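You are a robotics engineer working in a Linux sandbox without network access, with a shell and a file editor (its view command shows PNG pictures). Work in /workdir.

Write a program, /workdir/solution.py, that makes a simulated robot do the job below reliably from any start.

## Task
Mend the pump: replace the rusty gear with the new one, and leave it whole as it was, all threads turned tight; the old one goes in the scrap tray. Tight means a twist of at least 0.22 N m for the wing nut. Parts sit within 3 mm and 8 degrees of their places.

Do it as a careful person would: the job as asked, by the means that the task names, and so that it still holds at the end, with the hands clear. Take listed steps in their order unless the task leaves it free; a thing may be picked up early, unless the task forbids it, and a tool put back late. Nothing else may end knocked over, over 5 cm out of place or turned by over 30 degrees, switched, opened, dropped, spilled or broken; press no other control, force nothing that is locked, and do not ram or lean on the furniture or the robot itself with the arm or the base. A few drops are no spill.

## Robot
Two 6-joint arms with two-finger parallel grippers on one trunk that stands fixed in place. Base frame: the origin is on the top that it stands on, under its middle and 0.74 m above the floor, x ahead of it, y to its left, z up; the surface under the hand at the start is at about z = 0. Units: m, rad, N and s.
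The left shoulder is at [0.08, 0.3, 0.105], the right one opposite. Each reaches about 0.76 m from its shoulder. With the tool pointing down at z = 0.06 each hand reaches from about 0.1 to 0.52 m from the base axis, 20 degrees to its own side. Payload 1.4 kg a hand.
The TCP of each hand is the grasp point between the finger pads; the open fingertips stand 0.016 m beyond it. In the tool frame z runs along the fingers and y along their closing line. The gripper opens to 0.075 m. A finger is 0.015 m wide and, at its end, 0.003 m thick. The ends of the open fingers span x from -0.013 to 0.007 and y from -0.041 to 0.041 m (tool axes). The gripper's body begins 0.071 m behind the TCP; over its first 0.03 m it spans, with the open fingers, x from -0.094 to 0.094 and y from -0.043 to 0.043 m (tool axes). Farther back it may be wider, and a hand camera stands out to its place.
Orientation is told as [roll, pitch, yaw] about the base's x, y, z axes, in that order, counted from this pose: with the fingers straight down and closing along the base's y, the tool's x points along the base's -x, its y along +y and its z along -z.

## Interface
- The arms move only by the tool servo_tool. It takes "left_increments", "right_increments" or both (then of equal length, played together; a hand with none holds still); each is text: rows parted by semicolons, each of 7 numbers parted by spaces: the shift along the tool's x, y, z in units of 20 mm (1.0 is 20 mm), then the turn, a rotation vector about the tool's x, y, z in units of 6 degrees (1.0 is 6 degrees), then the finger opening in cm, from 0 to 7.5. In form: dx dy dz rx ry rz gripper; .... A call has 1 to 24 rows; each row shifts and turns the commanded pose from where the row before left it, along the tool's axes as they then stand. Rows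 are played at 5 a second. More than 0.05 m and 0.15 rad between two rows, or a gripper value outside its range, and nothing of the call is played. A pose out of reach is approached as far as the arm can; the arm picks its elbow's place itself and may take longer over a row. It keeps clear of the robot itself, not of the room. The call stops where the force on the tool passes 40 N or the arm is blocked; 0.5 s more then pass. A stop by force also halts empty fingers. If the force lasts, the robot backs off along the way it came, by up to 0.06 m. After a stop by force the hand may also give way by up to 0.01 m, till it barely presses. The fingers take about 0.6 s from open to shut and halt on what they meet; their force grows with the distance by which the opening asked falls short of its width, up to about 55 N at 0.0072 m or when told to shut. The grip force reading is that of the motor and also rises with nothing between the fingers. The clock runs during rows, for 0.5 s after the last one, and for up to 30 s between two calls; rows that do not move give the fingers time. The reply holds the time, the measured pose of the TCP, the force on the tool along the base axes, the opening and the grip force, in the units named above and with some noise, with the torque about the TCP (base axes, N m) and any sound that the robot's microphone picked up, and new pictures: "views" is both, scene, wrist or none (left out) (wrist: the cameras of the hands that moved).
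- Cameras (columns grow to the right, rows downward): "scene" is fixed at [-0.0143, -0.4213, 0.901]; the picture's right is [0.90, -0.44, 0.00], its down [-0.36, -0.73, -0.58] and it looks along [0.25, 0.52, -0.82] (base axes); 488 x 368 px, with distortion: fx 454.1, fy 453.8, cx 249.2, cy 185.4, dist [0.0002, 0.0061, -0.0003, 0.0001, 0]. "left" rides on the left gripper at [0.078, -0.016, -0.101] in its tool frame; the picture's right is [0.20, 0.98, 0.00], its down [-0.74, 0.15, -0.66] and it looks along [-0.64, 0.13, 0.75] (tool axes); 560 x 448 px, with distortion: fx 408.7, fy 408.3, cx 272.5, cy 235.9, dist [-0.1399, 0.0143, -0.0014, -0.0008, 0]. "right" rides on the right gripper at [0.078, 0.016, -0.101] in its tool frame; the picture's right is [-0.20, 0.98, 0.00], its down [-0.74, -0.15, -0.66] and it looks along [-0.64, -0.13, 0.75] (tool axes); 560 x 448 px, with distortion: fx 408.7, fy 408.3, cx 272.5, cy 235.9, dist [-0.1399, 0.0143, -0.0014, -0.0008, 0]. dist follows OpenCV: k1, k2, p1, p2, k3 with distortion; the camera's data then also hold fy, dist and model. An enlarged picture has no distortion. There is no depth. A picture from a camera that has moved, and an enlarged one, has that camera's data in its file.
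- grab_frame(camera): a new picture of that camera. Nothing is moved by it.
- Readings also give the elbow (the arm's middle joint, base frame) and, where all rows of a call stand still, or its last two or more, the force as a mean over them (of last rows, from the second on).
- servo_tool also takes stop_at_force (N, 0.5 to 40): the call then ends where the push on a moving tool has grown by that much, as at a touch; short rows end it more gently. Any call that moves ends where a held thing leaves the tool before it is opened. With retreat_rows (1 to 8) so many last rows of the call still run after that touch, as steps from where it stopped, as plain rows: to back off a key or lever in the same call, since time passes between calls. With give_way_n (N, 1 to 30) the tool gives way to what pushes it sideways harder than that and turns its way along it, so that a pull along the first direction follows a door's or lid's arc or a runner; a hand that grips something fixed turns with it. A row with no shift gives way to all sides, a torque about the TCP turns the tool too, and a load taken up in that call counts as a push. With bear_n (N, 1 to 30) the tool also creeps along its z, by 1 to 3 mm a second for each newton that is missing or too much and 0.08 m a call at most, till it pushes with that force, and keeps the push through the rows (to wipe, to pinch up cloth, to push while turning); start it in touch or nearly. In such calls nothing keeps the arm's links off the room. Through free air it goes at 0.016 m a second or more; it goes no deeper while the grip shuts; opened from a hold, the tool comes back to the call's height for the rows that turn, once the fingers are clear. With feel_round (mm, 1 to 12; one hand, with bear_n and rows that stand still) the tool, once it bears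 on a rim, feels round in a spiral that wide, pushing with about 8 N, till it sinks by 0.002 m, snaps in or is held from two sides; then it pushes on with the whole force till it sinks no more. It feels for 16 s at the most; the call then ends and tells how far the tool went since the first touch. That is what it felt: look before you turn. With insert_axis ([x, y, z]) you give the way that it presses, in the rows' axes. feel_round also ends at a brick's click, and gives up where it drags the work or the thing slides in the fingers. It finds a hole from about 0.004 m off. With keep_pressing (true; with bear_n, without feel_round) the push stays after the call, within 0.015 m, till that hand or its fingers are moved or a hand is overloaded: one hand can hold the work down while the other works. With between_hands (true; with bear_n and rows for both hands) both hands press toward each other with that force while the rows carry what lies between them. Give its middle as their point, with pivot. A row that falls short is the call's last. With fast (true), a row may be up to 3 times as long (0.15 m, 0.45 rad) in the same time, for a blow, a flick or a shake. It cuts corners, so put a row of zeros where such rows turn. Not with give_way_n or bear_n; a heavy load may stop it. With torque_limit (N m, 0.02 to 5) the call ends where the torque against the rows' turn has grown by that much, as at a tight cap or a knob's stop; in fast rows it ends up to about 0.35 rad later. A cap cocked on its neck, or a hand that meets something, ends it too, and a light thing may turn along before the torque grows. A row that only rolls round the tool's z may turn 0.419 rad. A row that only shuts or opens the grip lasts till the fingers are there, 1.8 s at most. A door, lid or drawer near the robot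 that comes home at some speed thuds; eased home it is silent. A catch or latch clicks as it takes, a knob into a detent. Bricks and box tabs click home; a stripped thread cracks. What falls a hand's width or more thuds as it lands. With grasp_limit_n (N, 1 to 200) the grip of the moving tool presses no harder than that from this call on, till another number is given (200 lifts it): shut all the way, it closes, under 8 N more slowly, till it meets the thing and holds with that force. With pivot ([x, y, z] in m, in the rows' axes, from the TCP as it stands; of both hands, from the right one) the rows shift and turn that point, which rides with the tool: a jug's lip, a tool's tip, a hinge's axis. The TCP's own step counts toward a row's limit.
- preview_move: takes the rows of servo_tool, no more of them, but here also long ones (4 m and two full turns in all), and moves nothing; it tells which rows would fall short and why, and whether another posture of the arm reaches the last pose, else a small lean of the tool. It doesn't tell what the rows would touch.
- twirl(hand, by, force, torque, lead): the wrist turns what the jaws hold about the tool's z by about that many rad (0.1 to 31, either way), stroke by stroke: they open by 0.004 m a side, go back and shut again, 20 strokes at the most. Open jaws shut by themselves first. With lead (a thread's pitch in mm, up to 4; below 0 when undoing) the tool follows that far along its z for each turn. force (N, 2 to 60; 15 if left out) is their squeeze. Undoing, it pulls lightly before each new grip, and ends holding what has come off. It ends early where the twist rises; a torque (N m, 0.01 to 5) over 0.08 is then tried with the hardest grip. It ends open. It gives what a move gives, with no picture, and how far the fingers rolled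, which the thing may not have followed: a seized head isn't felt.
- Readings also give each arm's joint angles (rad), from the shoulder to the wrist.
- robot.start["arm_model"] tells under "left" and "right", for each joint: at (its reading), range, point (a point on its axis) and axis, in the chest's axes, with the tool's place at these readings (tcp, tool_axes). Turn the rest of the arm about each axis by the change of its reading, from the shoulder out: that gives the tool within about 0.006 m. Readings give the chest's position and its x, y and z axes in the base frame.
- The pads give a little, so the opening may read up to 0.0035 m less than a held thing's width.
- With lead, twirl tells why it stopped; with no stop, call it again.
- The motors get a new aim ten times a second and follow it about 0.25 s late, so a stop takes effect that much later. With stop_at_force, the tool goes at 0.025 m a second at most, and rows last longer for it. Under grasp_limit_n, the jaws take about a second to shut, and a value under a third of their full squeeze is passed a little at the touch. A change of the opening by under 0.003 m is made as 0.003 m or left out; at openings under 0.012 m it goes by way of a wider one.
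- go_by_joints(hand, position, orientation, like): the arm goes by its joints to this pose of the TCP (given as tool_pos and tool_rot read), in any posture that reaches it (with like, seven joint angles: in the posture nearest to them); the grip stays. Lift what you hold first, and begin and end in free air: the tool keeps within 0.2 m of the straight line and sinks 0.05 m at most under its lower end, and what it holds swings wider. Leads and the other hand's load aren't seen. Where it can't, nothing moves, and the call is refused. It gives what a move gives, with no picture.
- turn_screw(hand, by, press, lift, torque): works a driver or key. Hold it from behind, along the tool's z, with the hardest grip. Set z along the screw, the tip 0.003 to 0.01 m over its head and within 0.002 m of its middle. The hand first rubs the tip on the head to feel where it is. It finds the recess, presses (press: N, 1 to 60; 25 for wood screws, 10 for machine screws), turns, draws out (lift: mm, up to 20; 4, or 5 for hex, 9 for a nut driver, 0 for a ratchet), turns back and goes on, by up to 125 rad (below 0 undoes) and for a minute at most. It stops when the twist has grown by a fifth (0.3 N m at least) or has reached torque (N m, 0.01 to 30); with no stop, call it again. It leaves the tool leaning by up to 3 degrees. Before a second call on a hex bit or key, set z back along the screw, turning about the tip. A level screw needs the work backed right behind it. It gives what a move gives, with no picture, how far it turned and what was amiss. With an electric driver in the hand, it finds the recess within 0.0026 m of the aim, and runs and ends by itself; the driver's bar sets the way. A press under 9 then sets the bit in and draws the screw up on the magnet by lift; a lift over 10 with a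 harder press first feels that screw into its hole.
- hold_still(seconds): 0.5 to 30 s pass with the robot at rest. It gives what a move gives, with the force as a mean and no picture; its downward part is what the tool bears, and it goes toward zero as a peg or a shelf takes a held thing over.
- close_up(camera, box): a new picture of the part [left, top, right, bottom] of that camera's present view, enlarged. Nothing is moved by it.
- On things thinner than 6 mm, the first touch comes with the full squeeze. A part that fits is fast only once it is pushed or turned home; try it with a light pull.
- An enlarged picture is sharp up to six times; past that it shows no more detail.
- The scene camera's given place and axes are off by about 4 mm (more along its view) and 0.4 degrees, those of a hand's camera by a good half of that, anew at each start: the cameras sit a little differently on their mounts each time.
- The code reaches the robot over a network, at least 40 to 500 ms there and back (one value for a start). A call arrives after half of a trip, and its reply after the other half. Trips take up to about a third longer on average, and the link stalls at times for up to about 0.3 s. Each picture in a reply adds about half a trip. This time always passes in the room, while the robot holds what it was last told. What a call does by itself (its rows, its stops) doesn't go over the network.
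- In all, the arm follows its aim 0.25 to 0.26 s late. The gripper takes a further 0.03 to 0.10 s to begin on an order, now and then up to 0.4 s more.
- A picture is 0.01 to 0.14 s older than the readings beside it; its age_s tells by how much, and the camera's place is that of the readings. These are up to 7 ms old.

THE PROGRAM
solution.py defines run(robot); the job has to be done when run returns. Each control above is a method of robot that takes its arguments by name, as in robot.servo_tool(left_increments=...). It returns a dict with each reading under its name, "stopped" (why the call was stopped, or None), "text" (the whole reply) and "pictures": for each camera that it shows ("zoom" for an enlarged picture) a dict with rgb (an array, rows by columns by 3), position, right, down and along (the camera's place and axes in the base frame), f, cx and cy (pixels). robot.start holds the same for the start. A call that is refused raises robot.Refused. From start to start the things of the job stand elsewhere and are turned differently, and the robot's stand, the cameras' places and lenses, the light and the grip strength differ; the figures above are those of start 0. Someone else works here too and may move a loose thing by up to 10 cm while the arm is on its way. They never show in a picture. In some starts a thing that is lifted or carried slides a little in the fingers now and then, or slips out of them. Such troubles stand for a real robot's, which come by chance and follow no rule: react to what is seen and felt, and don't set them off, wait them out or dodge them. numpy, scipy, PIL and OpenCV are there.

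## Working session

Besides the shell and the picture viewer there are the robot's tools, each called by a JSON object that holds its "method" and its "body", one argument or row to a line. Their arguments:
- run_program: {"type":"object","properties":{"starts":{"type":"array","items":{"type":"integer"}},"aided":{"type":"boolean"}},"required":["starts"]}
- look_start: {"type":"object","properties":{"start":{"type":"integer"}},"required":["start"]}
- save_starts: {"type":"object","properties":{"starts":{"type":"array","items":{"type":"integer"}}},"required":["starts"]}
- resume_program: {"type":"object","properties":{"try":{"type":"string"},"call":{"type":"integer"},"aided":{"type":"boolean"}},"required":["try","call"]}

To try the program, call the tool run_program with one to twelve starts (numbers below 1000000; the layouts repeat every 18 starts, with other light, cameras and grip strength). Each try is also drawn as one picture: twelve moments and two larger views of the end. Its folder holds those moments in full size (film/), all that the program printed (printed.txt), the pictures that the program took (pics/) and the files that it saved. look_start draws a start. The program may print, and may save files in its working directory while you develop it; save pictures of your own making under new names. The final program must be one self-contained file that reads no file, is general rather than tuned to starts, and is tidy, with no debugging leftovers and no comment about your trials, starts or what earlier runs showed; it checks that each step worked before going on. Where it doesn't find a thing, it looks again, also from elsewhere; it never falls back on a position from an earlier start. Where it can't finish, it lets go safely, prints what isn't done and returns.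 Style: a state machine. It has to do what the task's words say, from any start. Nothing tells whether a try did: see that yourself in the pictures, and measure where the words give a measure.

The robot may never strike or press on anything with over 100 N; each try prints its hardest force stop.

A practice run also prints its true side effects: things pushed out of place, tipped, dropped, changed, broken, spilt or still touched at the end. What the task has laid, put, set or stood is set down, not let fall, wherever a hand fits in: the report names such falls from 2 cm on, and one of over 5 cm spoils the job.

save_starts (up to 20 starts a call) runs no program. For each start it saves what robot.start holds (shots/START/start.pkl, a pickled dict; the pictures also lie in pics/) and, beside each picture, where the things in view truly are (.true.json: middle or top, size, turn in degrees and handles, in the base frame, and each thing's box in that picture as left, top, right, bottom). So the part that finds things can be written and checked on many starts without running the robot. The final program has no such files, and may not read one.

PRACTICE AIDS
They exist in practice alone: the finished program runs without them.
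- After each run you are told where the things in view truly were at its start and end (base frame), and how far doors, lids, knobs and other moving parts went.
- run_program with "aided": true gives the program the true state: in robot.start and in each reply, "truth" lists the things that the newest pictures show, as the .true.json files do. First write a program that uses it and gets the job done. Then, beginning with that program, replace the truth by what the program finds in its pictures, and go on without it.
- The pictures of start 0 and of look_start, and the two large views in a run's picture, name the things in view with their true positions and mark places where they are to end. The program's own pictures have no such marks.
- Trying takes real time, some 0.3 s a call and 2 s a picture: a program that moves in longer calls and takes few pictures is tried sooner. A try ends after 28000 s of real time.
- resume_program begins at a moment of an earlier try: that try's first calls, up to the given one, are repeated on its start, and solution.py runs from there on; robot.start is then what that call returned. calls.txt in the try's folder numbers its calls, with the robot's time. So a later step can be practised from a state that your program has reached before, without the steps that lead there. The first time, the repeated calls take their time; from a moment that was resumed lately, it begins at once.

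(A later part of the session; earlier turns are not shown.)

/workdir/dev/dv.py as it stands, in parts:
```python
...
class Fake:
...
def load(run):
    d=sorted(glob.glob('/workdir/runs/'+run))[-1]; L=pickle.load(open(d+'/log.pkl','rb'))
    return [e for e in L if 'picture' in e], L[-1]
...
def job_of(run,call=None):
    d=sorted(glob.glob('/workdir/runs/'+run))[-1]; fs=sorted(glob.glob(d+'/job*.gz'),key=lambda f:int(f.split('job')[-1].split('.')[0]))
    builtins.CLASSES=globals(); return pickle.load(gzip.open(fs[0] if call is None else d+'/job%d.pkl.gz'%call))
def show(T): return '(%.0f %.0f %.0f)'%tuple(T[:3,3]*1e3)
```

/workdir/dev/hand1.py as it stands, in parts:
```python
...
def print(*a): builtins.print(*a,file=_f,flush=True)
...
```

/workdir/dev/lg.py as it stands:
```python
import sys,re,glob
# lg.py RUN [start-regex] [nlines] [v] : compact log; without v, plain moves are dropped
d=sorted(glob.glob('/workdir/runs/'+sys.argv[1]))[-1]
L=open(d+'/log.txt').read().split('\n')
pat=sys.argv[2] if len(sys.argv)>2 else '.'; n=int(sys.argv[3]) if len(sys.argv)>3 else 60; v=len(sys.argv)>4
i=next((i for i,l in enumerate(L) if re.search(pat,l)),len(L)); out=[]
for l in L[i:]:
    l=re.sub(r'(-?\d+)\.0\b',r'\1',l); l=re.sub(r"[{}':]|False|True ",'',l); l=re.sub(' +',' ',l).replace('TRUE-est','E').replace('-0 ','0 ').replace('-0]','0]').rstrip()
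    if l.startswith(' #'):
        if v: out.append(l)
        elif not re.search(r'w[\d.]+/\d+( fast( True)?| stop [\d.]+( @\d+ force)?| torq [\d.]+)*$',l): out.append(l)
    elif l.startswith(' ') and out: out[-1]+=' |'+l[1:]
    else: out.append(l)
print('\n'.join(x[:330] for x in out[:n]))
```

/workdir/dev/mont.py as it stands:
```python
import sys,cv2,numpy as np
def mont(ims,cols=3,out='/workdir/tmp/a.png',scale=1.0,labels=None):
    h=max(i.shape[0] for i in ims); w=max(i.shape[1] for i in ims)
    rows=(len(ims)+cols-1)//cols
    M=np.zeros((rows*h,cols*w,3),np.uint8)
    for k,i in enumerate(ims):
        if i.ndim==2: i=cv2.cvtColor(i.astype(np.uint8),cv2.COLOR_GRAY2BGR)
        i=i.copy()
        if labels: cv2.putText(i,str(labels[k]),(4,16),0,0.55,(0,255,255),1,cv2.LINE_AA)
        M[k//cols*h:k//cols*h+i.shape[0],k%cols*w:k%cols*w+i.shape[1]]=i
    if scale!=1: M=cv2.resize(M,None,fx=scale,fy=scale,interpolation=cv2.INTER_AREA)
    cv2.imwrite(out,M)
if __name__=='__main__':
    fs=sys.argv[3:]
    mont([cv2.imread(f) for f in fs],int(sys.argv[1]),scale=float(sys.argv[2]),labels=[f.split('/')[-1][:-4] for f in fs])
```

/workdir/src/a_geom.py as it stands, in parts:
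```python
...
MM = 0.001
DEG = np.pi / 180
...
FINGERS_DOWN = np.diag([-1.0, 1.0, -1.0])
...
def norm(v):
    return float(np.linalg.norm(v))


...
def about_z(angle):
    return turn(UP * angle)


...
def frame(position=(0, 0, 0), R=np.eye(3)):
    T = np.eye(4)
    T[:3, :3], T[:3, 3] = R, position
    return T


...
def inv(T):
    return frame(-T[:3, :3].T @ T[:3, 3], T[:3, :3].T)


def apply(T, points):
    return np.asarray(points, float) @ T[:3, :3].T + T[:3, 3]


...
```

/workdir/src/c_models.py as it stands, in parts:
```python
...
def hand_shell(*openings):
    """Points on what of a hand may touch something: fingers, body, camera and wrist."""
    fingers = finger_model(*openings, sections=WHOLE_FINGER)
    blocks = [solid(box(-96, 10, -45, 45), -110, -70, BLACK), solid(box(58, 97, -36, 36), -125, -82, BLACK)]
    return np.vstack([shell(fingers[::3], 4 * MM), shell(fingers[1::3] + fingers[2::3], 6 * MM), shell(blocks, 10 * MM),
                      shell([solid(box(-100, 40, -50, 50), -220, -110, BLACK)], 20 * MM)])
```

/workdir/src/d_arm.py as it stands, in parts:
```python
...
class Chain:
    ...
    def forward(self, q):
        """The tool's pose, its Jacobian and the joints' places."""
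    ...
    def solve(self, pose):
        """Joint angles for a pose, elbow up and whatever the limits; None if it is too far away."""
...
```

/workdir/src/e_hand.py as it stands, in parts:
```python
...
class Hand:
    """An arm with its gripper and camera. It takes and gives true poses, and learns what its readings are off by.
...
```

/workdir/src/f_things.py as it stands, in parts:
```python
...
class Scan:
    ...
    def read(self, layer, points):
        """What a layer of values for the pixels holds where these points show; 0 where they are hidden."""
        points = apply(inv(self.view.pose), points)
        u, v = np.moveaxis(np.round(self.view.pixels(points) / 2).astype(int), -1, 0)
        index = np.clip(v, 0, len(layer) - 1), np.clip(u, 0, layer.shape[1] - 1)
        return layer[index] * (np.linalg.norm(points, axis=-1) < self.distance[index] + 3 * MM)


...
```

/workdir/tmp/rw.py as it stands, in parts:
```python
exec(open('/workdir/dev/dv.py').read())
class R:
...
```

```bash
cd /workdir; python3 dev/lg.py 022_start166 'DROP' 44 v | cut -c1-230; sed -n 530,550p runs/022_start171/calls.txt
```

```text
DROP new gear [71.3 -63.7 31]
 #36 l t111 n5 [243.1 90 81.3] y24.3 t35.4 lag[-1 -1.6 -0.8] F[-1.1 0.5 -0.7] Tz0.02 w21.8/22
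 #37 l t112 n2 [243.1 90.2 81.1] y24.3 t35.4 lag[-0.9 -1.4 -1] F[-0.4 -0.1 1.2] Tz0.03 w17.8/18
WEIGH new gear table E[-34.8 -14.3 -38.1] dy-12 tilt90/36 it slipped out of the fingers
RECOVER new gear table E[-34.8 -14.3 -38.1] dy-12 tilt90/36
 #38 l t113 n2 [243.4 90.6 81.2] y23.8 t35.4 lag[-0.6 -1 -0.9] F[0.3 -3 0.3] Tz0.02 w21.8/22
 #39 l t115 n4 [243.5 90 105.8] y23.7 t35.4 lag[-0.5 -1.7 -1.4] F[-0.7 0.9 -2.7] Tz0.02 w21.8/22
CHOOSE new gear table E[-34.8 -14.3 -38.1] dy-12 tilt90/36
SEARCH new gear table E[-34.8 -14.3 -38.1] dy-12 tilt90/36
 #40 l t119 n16 [245.8 133.3 177.3] y-41.9 t3.5 lag[1.3 -1 -0.6] F[-0.1 1.1 -2] Tz0.04 w0/0 |sight 0.65/518 [-0.3 0.6 -0.2 0.4 -0.1 0]
 #41 l t122 n10 [239.1 98.7 178.5] y17.6 t3.3 lag[1.4 -0.6 -0.7] F[1.2 -1.5 0.5] Tz-0.04 w0/0 |sight 0.62/676 [0 -0.3 -0.6 0.1 -0.1 -0.1]
 #42 l t128 n19 [279.2 143.3 178.7] y-101.8 t3.2 lag[0.8 -1.6 -0.7] F[0.1 1 -0.2] Tz0.04 w0/0 |sight 0.55/431 [0.1 1.1 -0.9 0.3 -0.5 0.2] |seek new gear [254.4 95.1 17] y-66 t90 T90 4.0s
CHOOSE new gear table E[0.2 1.2 1] dy-1 tilt90/90
APPROACH new gear table E[0.2 1.2 1] dy-1 tilt90/90
 #43 l t138 n23 [207.8 393 179.2] y30 t7 lag[1.6 -1.1 -0.3] F[1.4 0.1 0.8] Tz-0.03 w0/0
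 #45 r t146 n29 [206.1 71.4 112.7] y24.2 t0.1 lag[-0.1 -2.2 0.7] F[-1.8 -3.6 -1] Tz0.01 w51.8/52 |spot new gear 0.41/192 [1.7 0.7 0 0 0 -1.2]
 #46 r t150 n13 [224.9 82.9 51.3] y22.9 t47.8 lag[-0.7 -0.1 0.5] F[0.3 0.1 1.8] Tz-0.01 w51.8/52 |spot new gear 0.21/227 [0.4 4.7 3.3 0.6 0.3 -0.6]
TAKE new gear table E[-1.2 -0.1 1] dy0 tilt90/90
 #47 r t153 n13 [225.8 83.3 21.3] y22.5 t47.9 lag[0.2 0.3 0.6] F[0 -0.3 2] Tz0.00 w51.8/52 stop 8 |spot new gear 0.20/308 [-0.5 3 4.4 -0.2 -0.1 -2.1]
 #49 r t155 n2 [225.4 83.7 21.3] y22.5 t47.9 lag[-0.2 0.7 0.5] F[-1 -1.9 1.8] Tz0.04 w34.8/28
LIFT new gear table E[-0.2 -2.1 1] dy0 tilt90/90
 #50 r t157 n7 [224.9 81.3 42.8] y23.3 t47.3 lag[-0.7 -1.7 -3.6] F[0.5 0 -4.3] Tz0.01 w34.8/28 |inhand 0.19/188 0.24/159 [0 0 0 0 0 0] E[-0.5 -2.3 -0.4] dy1 tilt89/89
CARRY new gear table E[-0.5 -2.3 -0.4] dy1 tilt89/89
 #52 r t168 n30 [177.6 4.4 56.9] y138 t41.6 lag[0.9 1.5 -1.2] F[0.8 0.8 -1.2] Tz0.06 w34.8/28
SET_DOWN new gear table E[3 -0.4 -1.3] dy5 tilt1/1 |inhand 0.04/244 0.37/267 [-2.6 -0.1 -4.6 -19.5 -0.2 21.6] E[6.6 -3.7 -3] dy-1 tilt1/1
 #53 r t170 n6 [176.5 -1 54.3] y154.4 t41.9 lag[-0.9 -1.4 1.3] F[-0.2 3.2 -2.4] Tz0.01 w34.8/28 right hand out of reach, approached as far as the arm can row 5 (row 5 the arm would meet the robots body; short by 0 m and 0.087 rad)
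 #54 r t172 n3 [180.8 -0.7 56.6] y167.7 t41.8 lag[0.3 -0.4 0.3] F[-0.5 2.5 -1.8] Tz-0.05 w34.8/28
 #55 r t176 n15 [180.9 -0.9 47.1] y167.6 t41.8 lag[0.4 -0.7 27.7] F[0 0 -0.3] Tz-0.03 w34.8/28 stop 4
WEIGH new gear table E[6.5 -3.2 -2.3] dy-2 tilt1/0 something is in the way of putting it down
RECOVER new gear table E[6.5 -3.2 -2.3] dy-2 tilt1/0
 #56 r t179 n14 [180.4 1.2 79.8] y167.9 t41.8 lag[-0.1 1.5 26.1] F[0.3 0.2 -2.7] Tz-0.01 w34.8/28 stop 10
CARRY new gear table E[7 -3.3 -2.9] dy-1 tilt0/1
WEIGH new gear table E[7 -3.3 -2.9] dy-1 tilt0/1 the hand has no clear way
RECOVER new gear table E[7 -3.3 -2.9] dy-1 tilt0/1
 #57 r t181 n2 [181 0.9 82.6] y167.9 t41.8 lag[0.6 -0.3 -0.2] F[0.5 -1 -3.2] Tz-0.04 w34.8/28 stop 10
CARRY new gear table E[6.4 -3 -2.7] dy-1 tilt0/1
WEIGH new gear table E[6.4 -3 -2.7] dy-1 tilt0/1 the hand has no clear way
RECOVER new gear table E[6.4 -3 -2.7] dy-1 tilt0/1
 #58 r t183 n2 [181.1 0.5 85.5] y167.9 t41.8 lag[0.7 -0.7 -0.3] F[-0.3 -0.3 -3.4] Tz0.00 w34.8/28 stop 10
CARRY new gear table E[6.3 -3.6 -2.6] dy-1 tilt0/1
WEIGH new gear table E[6.3 -3.6 -2.6] dy-1 tilt0/1 the hand has no clear way
RECOVER new gear table E[6.3 -3.6 -2.6] dy-1 tilt0/1
 #59 r t185 n2 [179.8 0.8 88.3] y168.3 t41.9 lag[-0.5 -0.4 -0.5] F[0.6 -0.2 -3.1] Tz-0.01 w34.8/28 stop 10
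CARRY new gear table E[6.6 -3.8 -2.4] dy-1 tilt0/1
530 1627.9 s servo_tool
531 1628.1 s grab_frame
532 1629.5 s servo_tool
533 1630.5 s servo_tool
534 1631.7 s servo_tool
535 1633.4 s servo_tool
536 1634.4 s servo_tool
537 1636.3 s servo_tool
538 1639.1 s servo_tool
539 1642.7 s servo_tool
540 1645.9 s servo_tool
541 1648.7 s servo_tool
542 1652.0 s servo_tool
543 1655.8 s servo_tool
544 1659.2 s servo_tool
545 1662.6 s servo_tool
546 1666.1 s servo_tool
547 1670.0 s servo_tool
548 1673.6 s servo_tool
549 1676.8 s servo_tool
550 1679.3 s servo_tool
```

```bash
cd /workdir; grep -l "robot's body" runs/*/log.txt; grep -h "robot's body" runs/*/log.txt | sed 's/right hand out of reach, approached as far as the arm can//; s/left hand out of reach, approached as far as the arm can//' | cut -c1-210 | head -40
```

```text
runs/020_start135/log.txt
runs/020_start136/log.txt
runs/020_start139/log.txt
runs/022_start162/log.txt
runs/022_start166/log.txt
runs/022_start168/log.txt
runs/022_start171/log.txt
runs/022_start173/log.txt
 #291 l t776 n13 [100.7 64.0 27.6] y-84.7 t34.1 lag[0.3 -1.4 0.9] F[0.9 -2.4 1.4] Tz-0.03 w68.0/68 {'stop': 8.0} @13 force (hand on the robot's body)
 #292 l t777 n3 [100.3 64.0 27.4] y-84.8 t34.0 lag[-0.1 -1.4 0.9] F[-0.7 1.2 3.4] Tz-0.13 w68.0/68 {'stop': 12.0} @3 force (hand on the robot's body)
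 #293 l t778 n1 [100.4 64.6 26.5] y-84.8 t33.9 lag[-0.1 -11.4 -0.1] F[0.6 -3.9 23.8] Tz-0.04 w68.0/68   : row 1 (row 1: the arm would meet the robot's body; short by 0.003 m and 0.0 rad)
 #294 l t779 n1 [100.9 64.4 26.5] y-84.6 t33.9 lag[-0.0 0.2 0.1] F[1.0 -3.3 24.2] Tz-0.04 w68.0/68   : row 1 (row 1: the arm would meet the robot's body; short by 0.006 m and 0.0 rad)
 #295 l t780 n1 [100.9 64.4 26.5] y-84.6 t33.9 lag[0.0 -0.0 -0.0] F[1.8 -3.8 24.2] Tz-0.05 w68.0/68   : row 1 (row 1: the arm would meet the robot's body; short by 0.005 m and 0.0 rad)
 #297 l t781 n1 [100.9 64.5 26.5] y-84.6 t33.9 lag[-0.0 -0.0 0.0] F[0.9 -4.3 22.7] Tz-0.03 w68.0/68   : row 1 (row 1: the arm would meet the robot's body; short by 0.004 m and 0.017 rad)
 #298 l t782 n1 [100.9 64.5 26.5] y-84.6 t33.9 lag[0.0 -0.0 0.0] F[1.0 -3.7 23.6] Tz-0.05 w68.0/68   : row 1 (row 1: the arm would meet the robot's body; short by 0.005 m and 0.017 rad)
 #299 l t782 n1 [100.9 64.5 26.5] y-84.6 t33.9 lag[-0.0 0.0 -0.0] F[1.5 -4.1 24.5] Tz-0.08 w68.0/68   : row 1 (row 1: the arm would meet the robot's body; short by 0.004 m and 0.017 rad)
 #365 l t1057 n13 [87.2 143.6 33.4] y-134.8 t2.1 lag[1.4 -7.7 -3.2] F[-0.3 -0.5 -1.5] Tz-0.01 w67.7/68 {'stop': 8.0} @10 force (hand on the robot's body)
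 #367 l t1060 n1 [87.8 139.4 20.1] y-134.8 t3.1 lag[-3.2 13.4 -0.9] F[-1.1 -3.1 3.8] Tz0.17 w67.7/68   : row 1 (row 1: the arm would meet the robot's body; short by 0.009 m and 0.035 rad)
 #368 l t1061 n2 [87.8 139.3 20.2] y-134.9 t3.0 lag[-0.1 -0.1 -0.4] F[-1.3 -4.3 1.2] Tz0.19 w67.7/68   : row 2 (row 2: the arm would meet the robot's body; short by 0.011 m and 0.052 rad)
 #369 l t1061 n1 [87.7 139.3 20.2] y-134.9 t3.0 lag[-0.0 -0.0 0.0] F[0.4 -4.8 1.9] Tz0.13 w67.7/68   : row 1 (row 1: the arm would meet the robot's body; short by 0.012 m and 0.052 rad)
 #371 l t1063 n1 [87.7 139.4 19.9] y-134.9 t2.6 lag[-0.0 -0.0 0.0] F[-0.2 -0.8 1.3] Tz0.06 w67.7/68   : row 1 (row 1: the arm would meet the robot's body; short by 0.01 m and 0.087 rad)
 #372 l t1064 n1 [87.7 139.3 19.9] y-134.9 t2.6 lag[-0.0 -0.0 0.0] F[0.5 -1.5 1.5] Tz0.10 w67.7/68   : row 1 (row 1: the arm would meet the robot's body; short by 0.011 m and 0.087 rad)
 #373 l t1064 n1 [87.7 139.3 19.9] y-134.9 t2.6 lag[0.0 -0.0 0.0] F[0.8 -1.2 0.2] Tz0.07 w67.7/68   : row 1 (row 1: the arm would meet the robot's body; short by 0.011 m and 0.087 rad)
 #224 l t630 n1 [183.7 218.3 66.8] y-39.9 t0.2 lag[-2.2 -0.9 1.9] F[0.3 0.3 0.8] Tz0.00 w22.0/22   : row 1 (row 1: the arm would meet the robot's body; short by 0.003 m and 0.0 rad)
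 #228 l t633 n1 [184.1 217.7 66.2] y-40.0 t0.2 lag[-2.4 1.5 -4.6] F[0.8 0.1 1.3] Tz0.03 w22.0/22   : row 1 (row 1: the arm would meet the robot's body; short by 0.003 m and 0.0 rad)
 #310 r t902 n4 [106.2 -157.5 66.5] y147.8 t0.3 lag[0.0 0.0 0.0] F[0.1 -0.4 1.5] Tz0.06 w51.6/52   : row 3 (row 3: the arm would meet the robot's body; short by 0.011 m and 0.0 rad)
 #311 r t903 n1 [106.3 -157.6 66.5] y147.8 t0.3 lag[0.0 0.0 0.0] F[0.6 -0.6 2.1] Tz0.06 w51.6/52   : row 1 (row 1: the arm would meet the robot's body; short by 0.012 m and 0.017 rad)
 #312 r t904 n1 [106.3 -157.6 66.5] y147.8 t0.3 lag[0.0 0.0 0.0] F[0.4 -0.3 1.3] Tz0.05 w51.6/52   : row 1 (row 1: the arm would meet the robot's body; short by 0.013 m and 0.017 rad)
 #313 r t905 n1 [106.3 -157.6 66.5] y147.8 t0.3 lag[0.0 0.0 0.0] F[0.5 0.1 1.5] Tz0.03 w51.6/52   : row 1 (row 1: the arm would meet the robot's body; short by 0.013 m and 0.017 rad)
 #314 r t934 n5 [137.7 106.4 27.1] y144.0 t19.6 lag[0.4 -1.0 1.1] F[0.6 -0.7 1.6] Tz0.05 w50.4/50 {'stop': 4.0} @3 force (hand on the robot's body)
 #53 r t170 n6 [176.5 -1.0 54.3] y154.4 t41.9 lag[-0.9 -1.4 1.3] F[-0.2 3.2 -2.4] Tz0.01 w34.8/28   : row 5 (row 5: the arm would meet the robot's body; short by 0.0 m and 0.087 rad)
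 #108 r t346 n21 [-87.2 -102.3 238.0] y110.9 t17.2 lag[0.0 0.0 0.0] F[1.2 -2.0 -2.2] Tz-0.01 w0.0/0   : row 5 (row 5: the arm would meet the robot's body; short by 0.013 m and 0.105 rad)
 #113 r t356 n22 [-99.6 -88.9 270.8] y105.8 t24.0 lag[0.0 0.0 0.0] F[0.8 -0.1 -0.4] Tz-0.06 w0.0/0   : row 4 (row 4: the arm would meet the robot's body; short by 0.006 m and 0.035 rad)
 #117 r t364 n4 [-128.6 -87.6 277.7] y63.7 t24.1 lag[0.0 0.0 0.0] F[-0.3 -1.3 -0.9] Tz0.04 w25.0/25  @1 the arm was blocked (arm near the robot's body) stops so far: 1
WEIGH new gear table TRUE-est[315.2 22.8 200.5] dy-2 tilt0/0 stopped in row 1 (right hand): the arm was blocked (arm near the robot's body); the commanded pose is now the measured one
 #529 r t1626 n1 [84.2 149.1 21.6] y-159.9 t0.5 lag[-0.2 4.6 -3.9] F[-0.2 -1.9 2.6] Tz0.04 w50.1/50   : row 1 (row 1: the arm would meet the robot's body; short by 0.005 m and 0.017 rad)
 #530 r t1627 n1 [84.2 149.1 21.6] y-159.9 t0.5 lag[0.0 0.1 0.1] F[0.9 -0.7 1.8] Tz-0.03 w50.1/50   : row 1 (row 1: the arm would meet the robot's body; short by 0.005 m and 0.017 rad)
 #531 r t1628 n1 [84.3 149.0 21.5] y-159.9 t0.5 lag[0.0 0.0 -0.0] F[-0.9 -0.8 1.7] Tz-0.03 w50.1/50   : row 1 (row 1: the arm would meet the robot's body; short by 0.005 m and 0.017 rad)
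 #534 r t1630 n1 [85.3 148.2 18.4] y-157.2 t0.8 lag[-1.7 1.3 -0.6] F[1.0 2.4 2.5] Tz-0.04 w50.1/50   : row 1 (row 1: the arm would meet the robot's body; short by 0.002 m and 0.07 rad)
 #535 r t1632 n2 [85.3 148.2 18.4] y-157.2 t0.8 lag[0.0 0.1 -0.0] F[0.3 2.3 2.7] Tz-0.05 w50.1/50   : row 2 (row 2: the arm would meet the robot's body; short by 0.001 m and 0.052 rad)
 #416 l t1022 n1 [175.7 33.3 26.1] y-19.6 t41.0 lag[-0.5 0.1 -5.2] F[-0.1 -0.2 1.7] Tz0.04 w49.9/50   : row 1 (row 1: the arm would meet the robot's body; short by 0.006 m and 0.0 rad) hardest press of base, tr
 #417 l t1023 n1 [175.7 33.2 26.1] y-19.6 t41.0 lag[-0.0 0.1 -0.0] F[-1.0 -0.3 1.0] Tz0.00 w49.9/50   : row 1 (row 1: the arm would meet the robot's body; short by 0.006 m and 0.0 rad) hardest press of base, tr
 #418 l t1024 n1 [175.7 33.3 26.0] y-19.6 t41.0 lag[-0.0 -0.0 -0.0] F[-0.4 0.4 1.1] Tz-0.03 w49.9/50   : row 1 (row 1: the arm would meet the robot's body; short by 0.006 m and 0.0 rad) hardest press of base, t
 #420 l t1025 n1 [175.7 33.3 26.0] y-19.6 t41.0 lag[0.0 -0.0 -0.0] F[-0.6 0.2 0.7] Tz0.01 w49.9/50   : row 1 (row 1: the arm would meet the robot's body; short by 0.006 m and 0.017 rad) hardest press of base, t
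 #421 l t1026 n1 [175.7 33.3 26.0] y-19.6 t41.0 lag[0.0 -0.0 0.0] F[-0.7 0.3 0.9] Tz0.00 w49.9/50   : row 1 (row 1: the arm would meet the robot's body; short by 0.007 m and 0.017 rad) hardest press of base, tr
 #422 l t1026 n1 [175.7 33.4 25.9] y-19.6 t41.0 lag[-0.0 0.0 0.0] F[-0.4 1.1 0.9] Tz-0.01 w49.9/50   : row 1 (row 1: the arm would meet the robot's body; short by 0.006 m and 0.017 rad) hardest press of base, t
```

View /workdir/runs/022_start166/film.png

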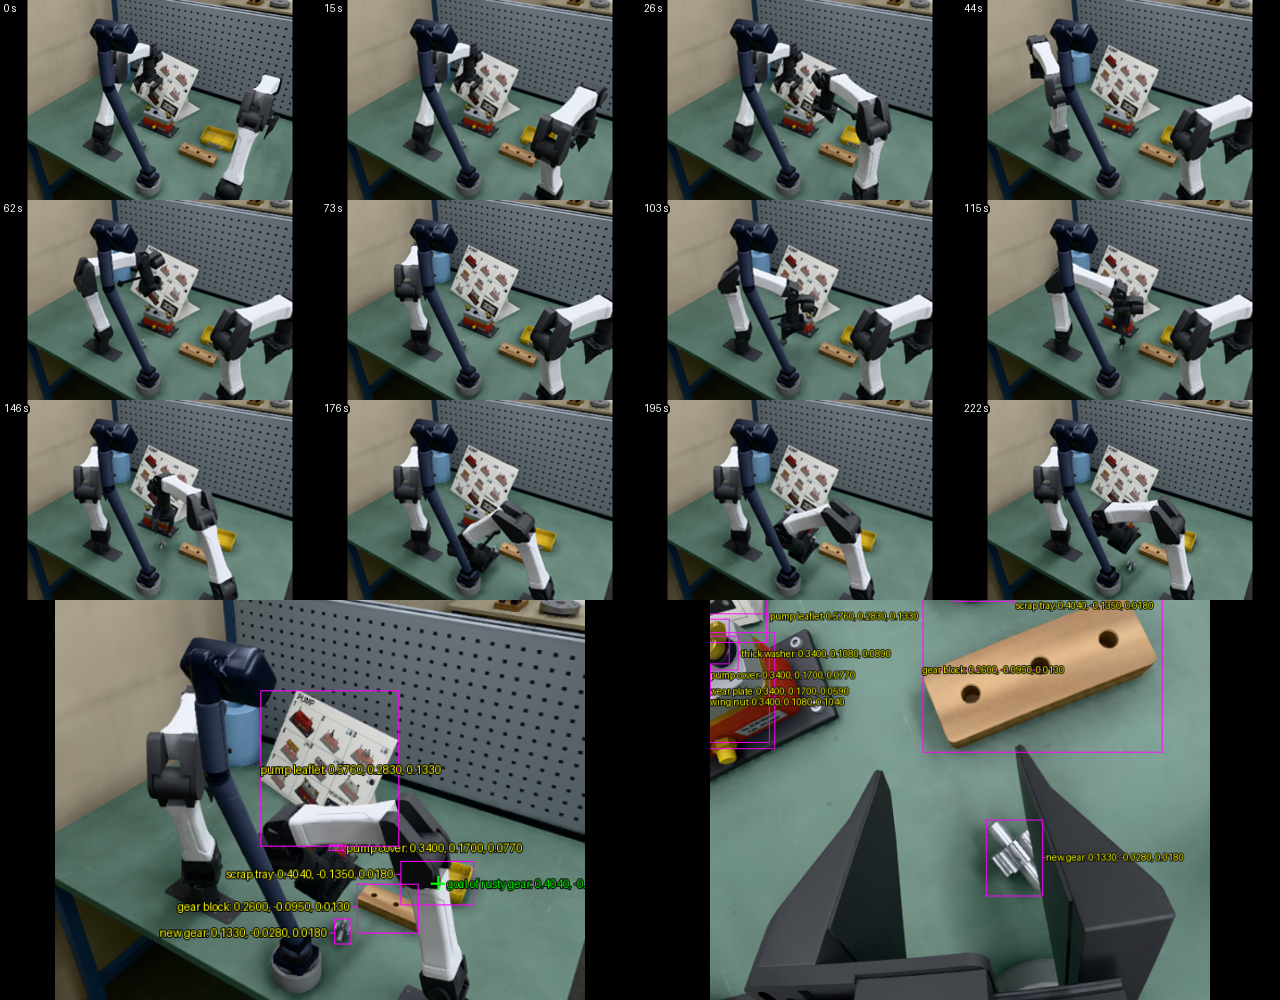

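```bash
cd /workdir; export OMP_NUM_THREADS=1; cat > tmp/body.py <<'E'
exec(open('/workdir/dev/dv.py').read())
import re
H={s[0]:Hand(Fake(_START),s) for s in ('right','left')}
print(H['r'].chain.points.round(3),H['r'].chain.tool[:3,3],H['r'].chain.limits.round(2))
def segd(a,b):
    P=np.linspace(a,b,50); d=np.hypot(P[:,0],P[:,1]); i=d.argmin(); return d[i],P[i,2]
def rep(tag,h,T,w):
    pts=apply(T,hand_shell(w)); out=[]
    for nm,c in (('trunk',np.zeros(3)),('own',h.chain.base),('other',h.chain.base*(1,-1,1))):
        d=np.hypot(*(pts-c)[:,:2].T); 
        out.append(nm+' '+' '.join('%3.0f'%(d[(pts[:,2]>a)&(pts[:,2]<=b)].min(initial=.999)*1e3) for a,b in ((-1,.08),(.08,.13),(.13,.2),(.2,.5))))
    q=h.chain.solve(T); J=h.chain.forward(q)[2] if q is not None else None
    print(tag,show(T),' | '.join(out),'fore %.0f@%.0f wrist %.0f@%.0f'%(*np.multiply(segd(J[2],J[3]),1e3),*np.multiply(segd(J[3],J[4]),1e3)),'q',q.round(2))
for run,call,side in (('020_start135',296,'l'),('020_start136',366,'l'),('020_start136',370,'l'),('020_start139',225,'l'),('022_start162',310,'r'),('022_start162',314,'r'),('022_start166',55,'r'),('022_start171',531,'r'),('022_start173',419,'l')):
    L,_=load(run); e=min((e for e in L if e['side'][0]==side),key=lambda e:abs(e['call']-call)); rep('%s %d %s'%(run[-3:],e['call'],side),H[side],e['pose'],round(e['width'],3))
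j=job_of('022_start166',55); rep('166d',j.hand,j.hand.pose,.035)
E
python3 tmp/body.py; grep -n "#41[0-9] \|#42[0-2] " runs/022_start173/log.txt | cut -c1-420 | tail -8;  python3 dev/lg.py 022_start162 '#305' 16 v | cut -c1-250
```

```text
[[ 0.06  -0.3    0.064]
 [ 0.08  -0.3    0.105]
 [ 0.191 -0.3    0.345]
 [ 0.442 -0.298  0.372]
 [ 0.482 -0.298  0.298]
 [ 0.442 -0.299  0.262]] [ 0.3988 -0.2983  0.131 ] [[-2.58  3.02]
 [-1.54  2.06]
 [ 0.03  3.05]
 [-1.54  1.54]
 [ 0.03  3.11]
 [-2.06  2.06]]
135 296 l (101 64 26) trunk  62  46  47  85 | own  88  99  83 114 | other 328 309 315 369 fore 183@250 wrist 134@211 q [ 1.38 -0.44  2.63  0.36  1.52 -0.08]
136 364 l (348 237 151) trunk 999 999 331 316 | own 999 999 248 243 | other 999 999 517 498 fore 302@368 wrist 390@391 q [ 0.36  0.1   1.61  1.42  1.57 -1.38]
136 368 l (348 236 118) trunk 999 378 321 317 | own 999 264 245 245 | other 999 571 503 498 fore 302@367 wrist 392@358 q [ 0.36  0.11  1.74  1.3   1.57 -1.39]
139 224 l (431 38 88) trunk 419 362 322 322 | own 443 415 386 386 | other 491 427 400 400 fore 270@305 wrist 397@328 q [ 0.71  0.71  1.    1.42  1.57 -1.78]
162 310 r (137 106 27) trunk 103  97  81  76 | own 361 339 335 345 | other  98  96  97 105 fore 51@279 wrist 142@245 q [ 1.6   0.7   1.36  1.1   1.91 -0.93]
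162 310 r (137 106 27) trunk 103  97  81  76 | own 361 339 335 345 | other  98  96  97 105 fore 51@279 wrist 142@245 q [ 1.6   0.7   1.36  1.1   1.91 -0.93]
166 52 r (178 4 57) trunk  73  71  71  71 | own 301 298 286 293 | other 165 137 113 148 fore 68@264 wrist 151@132 q [ 1.54  0.74  1.41  1.51  2.11 -0.72]
171 532 r (84 149 22) trunk  70  70  69  70 | own 372 372 372 373 | other 101 100  99  98 fore 48@287 wrist 142@262 q [ 1.61  0.69  1.31  1.15  1.57 -1.88]
173 419 l (176 33 26) trunk  54  43  39  44 | own 182 174 165 177 | other 302 301 302 304 fore 131@248 wrist 113@196 q [ 1.39 -0.1   2.4   0.43  2.18  0.92]
166d (181 -1 47) trunk  29   8   7  24 | own 274 269 269 273 | other 221 218 217 219 fore 42@240 wrist 62@214 q [ 1.63  0.44  1.91  1.03  2.27 -1.21]
660: #414 l t1019 n1 [175.9 32.6 49.2] y-19.5 t41.0 lag[-0.2 -0.2 -0.7] F[-1.0 -1.6 0.0] Tz-0.01 w49.9/50   hardest press of base, trunk or arm so far: 35 N
661: #415 l t1022 n12 [175.7 33.3 26.1] y-19.6 t41.0 lag[-0.5 0.5 6.2] F[0.1 -0.5 1.8] Tz0.01 w49.9/50 {'stop': 8.0}  hardest press of base, trunk or arm so far: 35 N
662: #416 l t1022 n1 [175.7 33.3 26.1] y-19.6 t41.0 lag[-0.5 0.1 -5.2] F[-0.1 -0.2 1.7] Tz0.04 w49.9/50   left hand out of reach, approached as far as the arm can: row 1 (row 1: the arm would meet the robot's body; short by 0.006 m and 0.0 rad) hardest press of base, trunk or arm so far: 35 N
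663: #417 l t1023 n1 [175.7 33.2 26.1] y-19.6 t41.0 lag[-0.0 0.1 -0.0] F[-1.0 -0.3 1.0] Tz0.00 w49.9/50   left hand out of reach, approached as far as the arm can: row 1 (row 1: the arm would meet the robot's body; short by 0.006 m and 0.0 rad) hardest press of base, trunk or arm so far: 35 N
664: #418 l t1024 n1 [175.7 33.3 26.0] y-19.6 t41.0 lag[-0.0 -0.0 -0.0] F[-0.4 0.4 1.1] Tz-0.03 w49.9/50   left hand out of reach, approached as far as the arm can: row 1 (row 1: the arm would meet the robot's body; short by 0.006 m and 0.0 rad) hardest press of base, trunk or arm so far: 35 N
666: #420 l t1025 n1 [175.7 33.3 26.0] y-19.6 t41.0 lag[0.0 -0.0 -0.0] F[-0.6 0.2 0.7] Tz0.01 w49.9/50   left hand out of reach, approached as far as the arm can: row 1 (row 1: the arm would meet the robot's body; short by 0.006 m and 0.017 rad) hardest press of base, trunk or arm so far: 35 N
667: #421 l t1026 n1 [175.7 33.3 26.0] y-19.6 t41.0 lag[0.0 -0.0 0.0] F[-0.7 0.3 0.9] Tz0.00 w49.9/50   left hand out of reach, approached as far as the arm can: row 1 (row 1: the arm would meet the robot's body; short by 0.007 m and 0.017 rad) hardest press of base, trunk or arm so far: 35 N
668: #422 l t1026 n1 [175.7 33.4 25.9] y-19.6 t41.0 lag[-0.0 0.0 0.0] F[-0.4 1.1 0.9] Tz-0.01 w49.9/50   left hand out of reach, approached as far as the arm can: row 1 (row 1: the arm would meet the robot's body; short by 0.006 m and 0.017 rad) hardest press of base, trunk or arm so far: 35 N
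 #305 r t921 n42 [166.3 92.8 113.1] y147 t1.3 lag[2.3 1.8 4.4] F[-0.9 -4.1 -1.8] Tz0.05 w50.4/50 |spot wing nut 0.67/139 [-1.8 1.6 1.3 -1.1 -3.8 -1.5]
 #306 r t923 n5 [139.4 108.1 61.3] y143.6 t16.2 lag[0.7 3.1 6.1] F[-0.8 -1.1 0.6] Tz0.03 w50.4/50 |spot wing nut 0.68/123 [-0.5 1.6 0.7 -2.1 -1.7 0]
TAKE wing nut table E[2.9 -2.5 -3.2] dy1 tilt90/87
 #307 r t924 n1 [138.6 108.3 55.1] y144.2 t19.4 lag[0.8 1.1 -1.4] F[0.4 -5.1 -0.8] Tz0.01 w50.4/50
 #308 r t926 n1 [137.9 106.8 57.1] y143.7 t19.6 lag[0.1 -0.4 0.7] F[1.2 -3.8 -0.5] Tz0.10 w50.4/50
 #309 r t929 n13 [137.3 105.8 26.8] y143.6 t19.7 lag[-0.5 -1.4 0.3] F[1.1 -4.3 -1] Tz0.03 w50.4/50 stop 8 |spot wing nut 0.66/127 [-0.5 0 0.6 -0.7 -0.1 -0.1]
 #311 r t931 n1 [137.9 108 26.7] y143.7 t19.6 lag[0.6 0.6 -0.4] F[0.4 -4.6 0.5] Tz0.12 w50.4/50
 #312 r t932 n1 [137.5 108.2 26.6] y143.8 t19.5 lag[0.2 0.8 -0.5] F[-0.9 3.6 1.8] Tz-0.05 w50.8/50
 #313 r t933 n1 [137.7 106.5 27.8] y144.1 t19.6 lag[0.4 -0.9 0.7] F[-0.4 0.5 0.4] Tz-0.04 w50.4/50
 #314 r t934 n5 [137.7 106.4 27.1] y144 t19.6 lag[0.4 -1 1.1] F[0.6 -0.7 1.6] Tz0.05 w50.4/50 stop 4 @3 force (hand on the robots body)
 #315 r t936 n5 [137.1 106.8 24.8] y144 t19.6 lag[-0.1 -0.6 9.7] F[0.7 -1.8 6.8] Tz0.23 w50.4/50 stop 8
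 #316 r t937 n1 [137.2 106.8 24.9] y143.9 t19.6 lag[0 -0.6 11.8] F[0 -0.2 5.7] Tz0.21 w50.4/50
 #317 r t939 n2 [138.9 110 25.2] y143 t20 lag[1.6 2.6 12.1] F[1 -0.7 2.8] Tz-0.06 w30.4/30
WEIGH wing nut table E[6.4 4.5 -3.9] dy10 tilt90/86 the fingers missed it
RECOVER wing nut table E[6.4 4.5 -3.9] dy10 tilt90/86
 #318 r t940 n2 [138.6 104.8 25.9] y143.4 t20.1 lag[1.4 -2.6 12.8] F[0.6 -3.8 4.3] Tz0.13 w50.4/50
```

```bash
cd /workdir; export OMP_NUM_THREADS=1; cat > tmp/body2.py <<'E'
exec(open('/workdir/tmp/body.py').read().split("for run,call")[0])
for tag,s,p,y,w in (('136','l',(87.8,139.3,20.2),-134.9,.068),('139a','l',(183.7,218.3,66.8),-39.9,.022),('139b','r',(106.2,-157.5,66.5),147.8,.052)):
    T=frame(np.multiply(p,MM),about_z(y*DEG)@FINGERS_DOWN); rep(tag,H[s],T,w)
    q=H[s].chain.solve(T); J=H[s].chain.forward(q)[2]; pts=apply(T,hand_shell(w)); D=cdist(pts,np.linspace(J[1],J[2],40)); i=D.min(1).argmin(); print('  upper arm',D.min().round(3),hand_shell(w)[i],J[2], 'wrist-shoulder',norm(J[3]-J[1]), norm(J[4]-J[1]))
E
python3 tmp/body2.py; grep -l "hardest press of base" runs/02*/log.txt; for f in $(grep -l "hardest press of base" runs/02*/log.txt); do grep -m1 -B3 "hardest press of base" $f | cut -c1-330; done
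```

```text
[[ 0.06  -0.3    0.064]
 [ 0.08  -0.3    0.105]
 [ 0.191 -0.3    0.345]
 [ 0.442 -0.298  0.372]
 [ 0.482 -0.298  0.298]
 [ 0.442 -0.299  0.262]] [ 0.3988 -0.2983  0.131 ] [[-2.58  3.02]
 [-1.54  2.06]
 [ 0.03  3.05]
 [-1.54  1.54]
 [ 0.03  3.11]
 [-2.06  2.06]]
136 (88 139 20) trunk  66  65  61  61 | own 113  97  97  99 | other 330 330 333 333 fore 122@261 wrist 89@186 q [ 1.59 -0.23  2.45  0.91  1.57 -0.77]
  upper arm 0.083 [ 0.0829 -0.036  -0.082 ] [0.0607 0.3389 0.3623] wrist-shoulder 0.23173537997589105 0.2264456306953103
139a (184 218 67) trunk 267 248 235 235 | own 140 138  50 108 | other 503 462 448 448 fore 280@322 wrist 289@307 q [ 0.61 -0.29  2.3   1.13  1.57 -0.09]
  upper arm 0.042 [ 0.097  -0.0115 -0.082 ] [0.0148 0.3314 0.3581] wrist-shoulder 0.26538143651691265 0.24721420353032295
139b (106 -158 66) trunk 150  83  78  78 | own 116  97  95  95 | other 415 363 362 362 fore 151@307 wrist 118@233 q [ 1.52 -0.4   2.38  1.17  1.57 -1.06]
  upper arm 0.079 [ 0.008  0.052 -0.051] [ 0.0555 -0.3825  0.3483] wrist-shoulder 0.24922581960128115 0.22545736486698606
runs/022_start163/log.txt
runs/022_start173/log.txt
 #496 l t1381 n1 [165.9 106.5 106.3] y42.0 t56.4 lag[-1.1 0.4 1.8] F[-1.1 -0.1 -0.8] Tz-0.02 w56.0/49   the left forearm leant on something, up to 13 N
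 #497 l t1382 n1 [166.0 106.2 105.8] y42.4 t56.3 lag[-1.0 0.1 1.3] F[-4.8 0.2 0.7] Tz0.00 w56.0/49   the left forearm leant on something, up to 15 N
 #498 l t1384 n15 [163.8 109.3 100.1] y42.5 t55.4 lag[-3.3 3.1 4.9] F[-5.4 1.3 0.5] Tz0.00 w56.0/49 {'stop': 4.0} @5 force the left forearm leant on something, up to 34 N
 #499 l t1385 n12 [161.3 115.9 92.3] y41.9 t52.9 lag[0.1 -4.1 4.8] F[-5.5 -0.5 1.7] Tz0.04 w56.0/49 {'stop': 8.0} @6 the arm was blocked (forearm on something outside) the left forearm leant on something, up to 36 N hardest press of base, trunk or arm so far: 31 N stops so far: 1
 #80 r t215 n15 [166.9 16.7 74.8] y-30.6 t54.3 lag[1.4 0.4 2.5] F[-3.7 -0.9 0.4] Tz-0.01 w10.9/5 {'stop': 4.0} @6 force the right forearm leant on something, up to 10 N
 #81 r t217 n11 [168.9 16.8 63.9] y-29.2 t53.5 lag[3.4 0.5 2.5] F[-1.6 -1.1 0.7] Tz0.01 w10.9/5 {'stop': 8.0} @8 force the right forearm leant on something, up to 22 N
 #82 r t219 n6 [169.8 16.3 61.9] y-28.8 t53.3 lag[4.3 0.0 2.5] F[-4.1 -1.4 2.8] Tz0.01 w10.9/5 {'stop': 8.0} @6 force the right forearm leant on something, up to 25 N
 #83 r t221 n6 [169.3 15.9 61.4] y-29.7 t53.2 lag[3.7 -0.4 2.5] F[-3.2 -2.5 6.4] Tz0.00 w10.9/5 {'stop': 9.0} @6 force the right forearm leant on something, up to 35 N hardest press of base, trunk or arm so far: 35 N
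```

```bash
cd /workdir; export OMP_NUM_THREADS=1; grep -c "leant on" runs/02*/log.txt runs/01[5-9]*/log.txt | grep -v ":0"; for f in $(grep -l "leant on" runs/02*/log.txt runs/01[5-9]*/log.txt); do echo $f; grep "leant on" $f | sed 's/lag\[[^]]*\]//; s/F\[[^]]*\]//; s/hardest.*//' | cut -c1-200 | awk 'NR<=2'; done; cat > tmp/body3.py <<'E'
exec(open('/workdir/tmp/body.py').read().split("for run,call")[0])
for run,call,side in (('022_start163',497,'l'),('022_start173',80,'r')):
    L,_=load(run); e=min((e for e in L if e['side'][0]==side),key=lambda e:abs(e['call']-call)); T=e['pose']; h=H[side]; q=h.chain.solve(T); J=h.chain.forward(q)[2]
    print(run,e['call'],show(T),'zaxis',T[:3,2].round(2),'q',q.round(2)); print((J*1e3).round()); print('in tool',(apply(inv(T),J[2:])*1e3).round()); print('pump',show(e['things'][0][0]))
E
python3 tmp/body3.py | tail -28
```

```text
runs/022_start163/log.txt:6
runs/022_start168/log.txt:4
runs/022_start171/log.txt:3
runs/022_start173/log.txt:10
runs/022_start163/log.txt
 #495 l t1380 n1 [165.8 106.5 107.6] y42.1 t56.7   Tz-0.06 w56.0/49   the left forearm leant on something, up to 18 N
 #496 l t1381 n1 [165.9 106.5 106.3] y42.0 t56.4   Tz-0.02 w56.0/49   the left forearm leant on something, up to 13 N
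runs/022_start168/log.txt
 #85 l t275 n9 [203.4 126.0 208.5] y-51.1 t12.4   Tz-0.01 w0.0/0   left hand out of reach, approached as far as the arm can: row 3 (row 3: the arm would meet the other arm; short by 0.011 m and 0.052 
 #86 l t277 n11 [203.7 126.2 208.5] y-50.4 t12.4   Tz-0.04 w0.0/0   left hand out of reach, approached as far as the arm can: row 1 (row 1: the arm would meet the other arm; short by 0.015 m and 0.087
runs/022_start171/log.txt
 #501 r t1537 n2 [108.0 135.0 160.0] y136.2 t11.9   Tz0.03 w50.1/50   the right forearm leant on something, up to 6 N
 #502 r t1538 n4 [107.9 134.8 159.9] y136.2 t11.8   Tz0.00 w50.1/50   right hand out of reach, approached as far as the arm can: row 1 (row 1: the arm would meet the other arm; short by 0.007 m and 0.
runs/022_start173/log.txt
 #77 r t211 n30 [163.7 14.9 83.1] y-32.1 t53.2   Tz0.03 w10.9/5   the right forearm leant on something, up to 17 N
 #78 r t212 n1 [166.5 18.2 82.7] y-31.8 t54.0   Tz0.01 w10.9/5   the right forearm leant on something, up to 5 N
 [ 0.03  3.05]
 [-1.54  1.54]
 [ 0.03  3.11]
 [-2.06  2.06]]
022_start163 494 (168 110 103) zaxis [-0.6  -0.52 -0.6 ] q [0.36 0.19 2.17 1.34 0.8  0.82]
[[ 60. 300.  64.]
 [ 79. 293. 105.]
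 [126. 275. 364.]
 [326. 199. 231.]
 [320. 201. 148.]
 [268. 194. 147.]]
in tool [[ 166.  149. -218.]
 [  -6.  -36. -219.]
 [ -71.  -29. -166.]
 [ -44.   -0. -131.]]
pump (350 117 0)
022_start173 77 (164 15 83) zaxis [-0.68  0.42 -0.6 ] q [0.77 0.46 1.87 1.14 0.68 1.17]
[[  60. -300.   64.]
 [  74. -286.  105.]
 [ 158. -205.  342.]
 [ 316.  -53.  218.]
 [ 326.  -43.  135.]
 [ 275.  -54.  126.]]
in tool [[ 140. -191. -244.]
 [   9.   22. -213.]
 [ -59.   36. -166.]
 [ -44.    0. -131.]]
pump (343 75 0)
```

```bash
cd /workdir; n=$(grep -m1 -n "stops so far" runs/022_start167/log.txt | cut -d: -f1); sed -n "$((n-14)),$((n+14))p" runs/022_start167/log.txt | sed 's/TRUE-est/E/; s/\.0\b//g' | cut -c1-230
```

```text
 #430 l t1254 n19 [172.9 141.7 178.5] y-122.9 t6.4 lag[0.1 -0.5 0.2] F[0.5 -0.7 0.1] Tz0.05 w0/0  
    sight True 0.59/553 [-0.8 0.1 -0.7 0.3 0 0.1]
    seek new gear [211.3 105.5 31.1] y-123.1 t66 T114 4.7s
CHOOSE new gear table E[-0.2 0.3 0.1] dy16 tilt114/114
APPROACH wing nut table E[-2.7 -4.5 4.2] dy-35 tilt0/103
 #431 l t1261 n7 [166 134.1 103.5] y-122.7 t0.5 lag[1.7 -0.3 1.6] F[0.8 -2.4 2] Tz0.04 w26/26  
    spot wing nut 0.34/100 [-1.6 -1.7 1.2 0.2 0 0.7]
 #432 l t1264 n11 [153 120.7 47.9] y-134.4 t42.6 lag[1.4 0.8 1.9] F[-0.4 -0.6 1.5] Tz0.04 w26/26  
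    spot wing nut 0.32/110 [0.7 0.5 -2.3 -0.6 1.4 2.1]
TAKE wing nut table E[-1.3 -3.5 5.5] dy-34 tilt0/105
 #433 l t1265 n1 [152.2 120.3 42.7] y-132.4 t43.9 lag[0.4 -0.4 -0.6] F[0.7 -2.9 1.2] Tz-0.04 w26/26  
 #434 l t1268 n13 [151.2 120.7 19.5] y-132 t44.2 lag[-0.6 -0 -1.2] F[-1.2 2.5 1.3] Tz-0.02 w26/26 {'stop': 8} @12 force
 #435 l t1270 n3 [151.1 120.8 19.3] y-131.7 t44.3 lag[-0.7 0.1 -1.2] F[-0.2 3.2 5.5] Tz-0.06 w26/26 {'stop': 12} @3 force
 #436 l t1270 n1 [149.5 121.5 16.3] y-130.7 t44 lag[-2.3 0.8 3.1] F[1.5 16.2 29.6] Tz-0.31 w26/26  
 #437 l t1271 n1 [150.1 121.5 17] y-130.8 t44.2 lag[2.8 1.9 -3.1] F[-0.6 9.7 22] Tz-0.21 w26/26  @1 the force on the tool passed its limit at 53 N (the readings are from after the stop) stops so far: 1, the hardest at 53 N
 #438 l t1272 n1 [149.4 121.6 16.1] y-130.1 t43.8 lag[-2.4 0.8 2.9] F[0.9 13.5 28.9] Tz-0.24 w26/26   stops so far: 1, the hardest at 53 N
    spot wing nut 0.24/139 [-1.2 1.8 -5.5 1.5 2.9 -1.5]
 #440 l t1274 n1 [150 121.6 17.5] y-130.5 t44 lag[2.3 -0.8 -2.9] F[0.1 7.6 13.6] Tz-0.09 w26/26  @1 the force on the tool passed its limit at 47 N (the readings are from after the stop) stops so far: 2, the hardest at 53 N
 #441 l t1275 n1 [150.4 121.4 18] y-130.3 t44.1 lag[0 -0 0] F[0.6 2.5 8.7] Tz0.00 w26/26  @1 the force on the tool passed its limit at 48 N (the readings are from after the stop) stops so far: 3, the hardest at 53 N
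 #442 l t1276 n1 [149.1 122.2 15.4] y-129.9 t44.1 lag[-2.7 1.4 2.1] F[2.5 16.6 29.2] Tz-0.24 w26/26   stops so far: 3, the hardest at 53 N
 #443 l t1277 n2 [149.1 115.2 16.5] y-132.8 t45.9 lag[-2.7 -5.5 3.3] F[0.2 3.3 9.9] Tz-0.05 w14.9/9   stops so far: 3, the hardest at 53 N
LIFT wing nut table E[-4.3 -10.5 6.5] dy-34 tilt8/105
 #444 l t1279 n8 [148.5 115.7 39] y-132.5 t45.4 lag[0.3 -0.1 -2.3] F[1.1 -0.5 -3.1] Tz-0.04 w14.9/9   stops so far: 3, the hardest at 53 N
    inhand 0.16/106 0.22/89 [0 0 0 0 0 0] E[-5.7 -9.5 3.8] dy-35 tilt7/104
CARRY wing nut table E[-5.7 -9.5 3.8] dy-35 tilt7/104
 #445 l t1286 n23 [157.3 87.3 38.8] y-98.2 t30.6 lag[-0.9 -0.7 -0.2] F[-0.4 0.5 0.6] Tz-0.02 w14.7/9   stops so far: 3, the hardest at 53 N
SET_DOWN wing nut table E[0.1 -6.9 -15.3] dy30 tilt73/30
    inhand 0.16/104 0.19/118 [0 0 0 0 0 0] E[0.1 -6.9 -15.3] dy30 tilt73/30
 #446 l t1287 n15 [157.5 88.2 34.1] y-98.2 t30.8 lag[-0.7 0.2 0] F[-1 1.1 -0.1] Tz-0.02 w14.7/9 {'stop': 4} @4 force stops so far: 3, the hardest at 53 N
```

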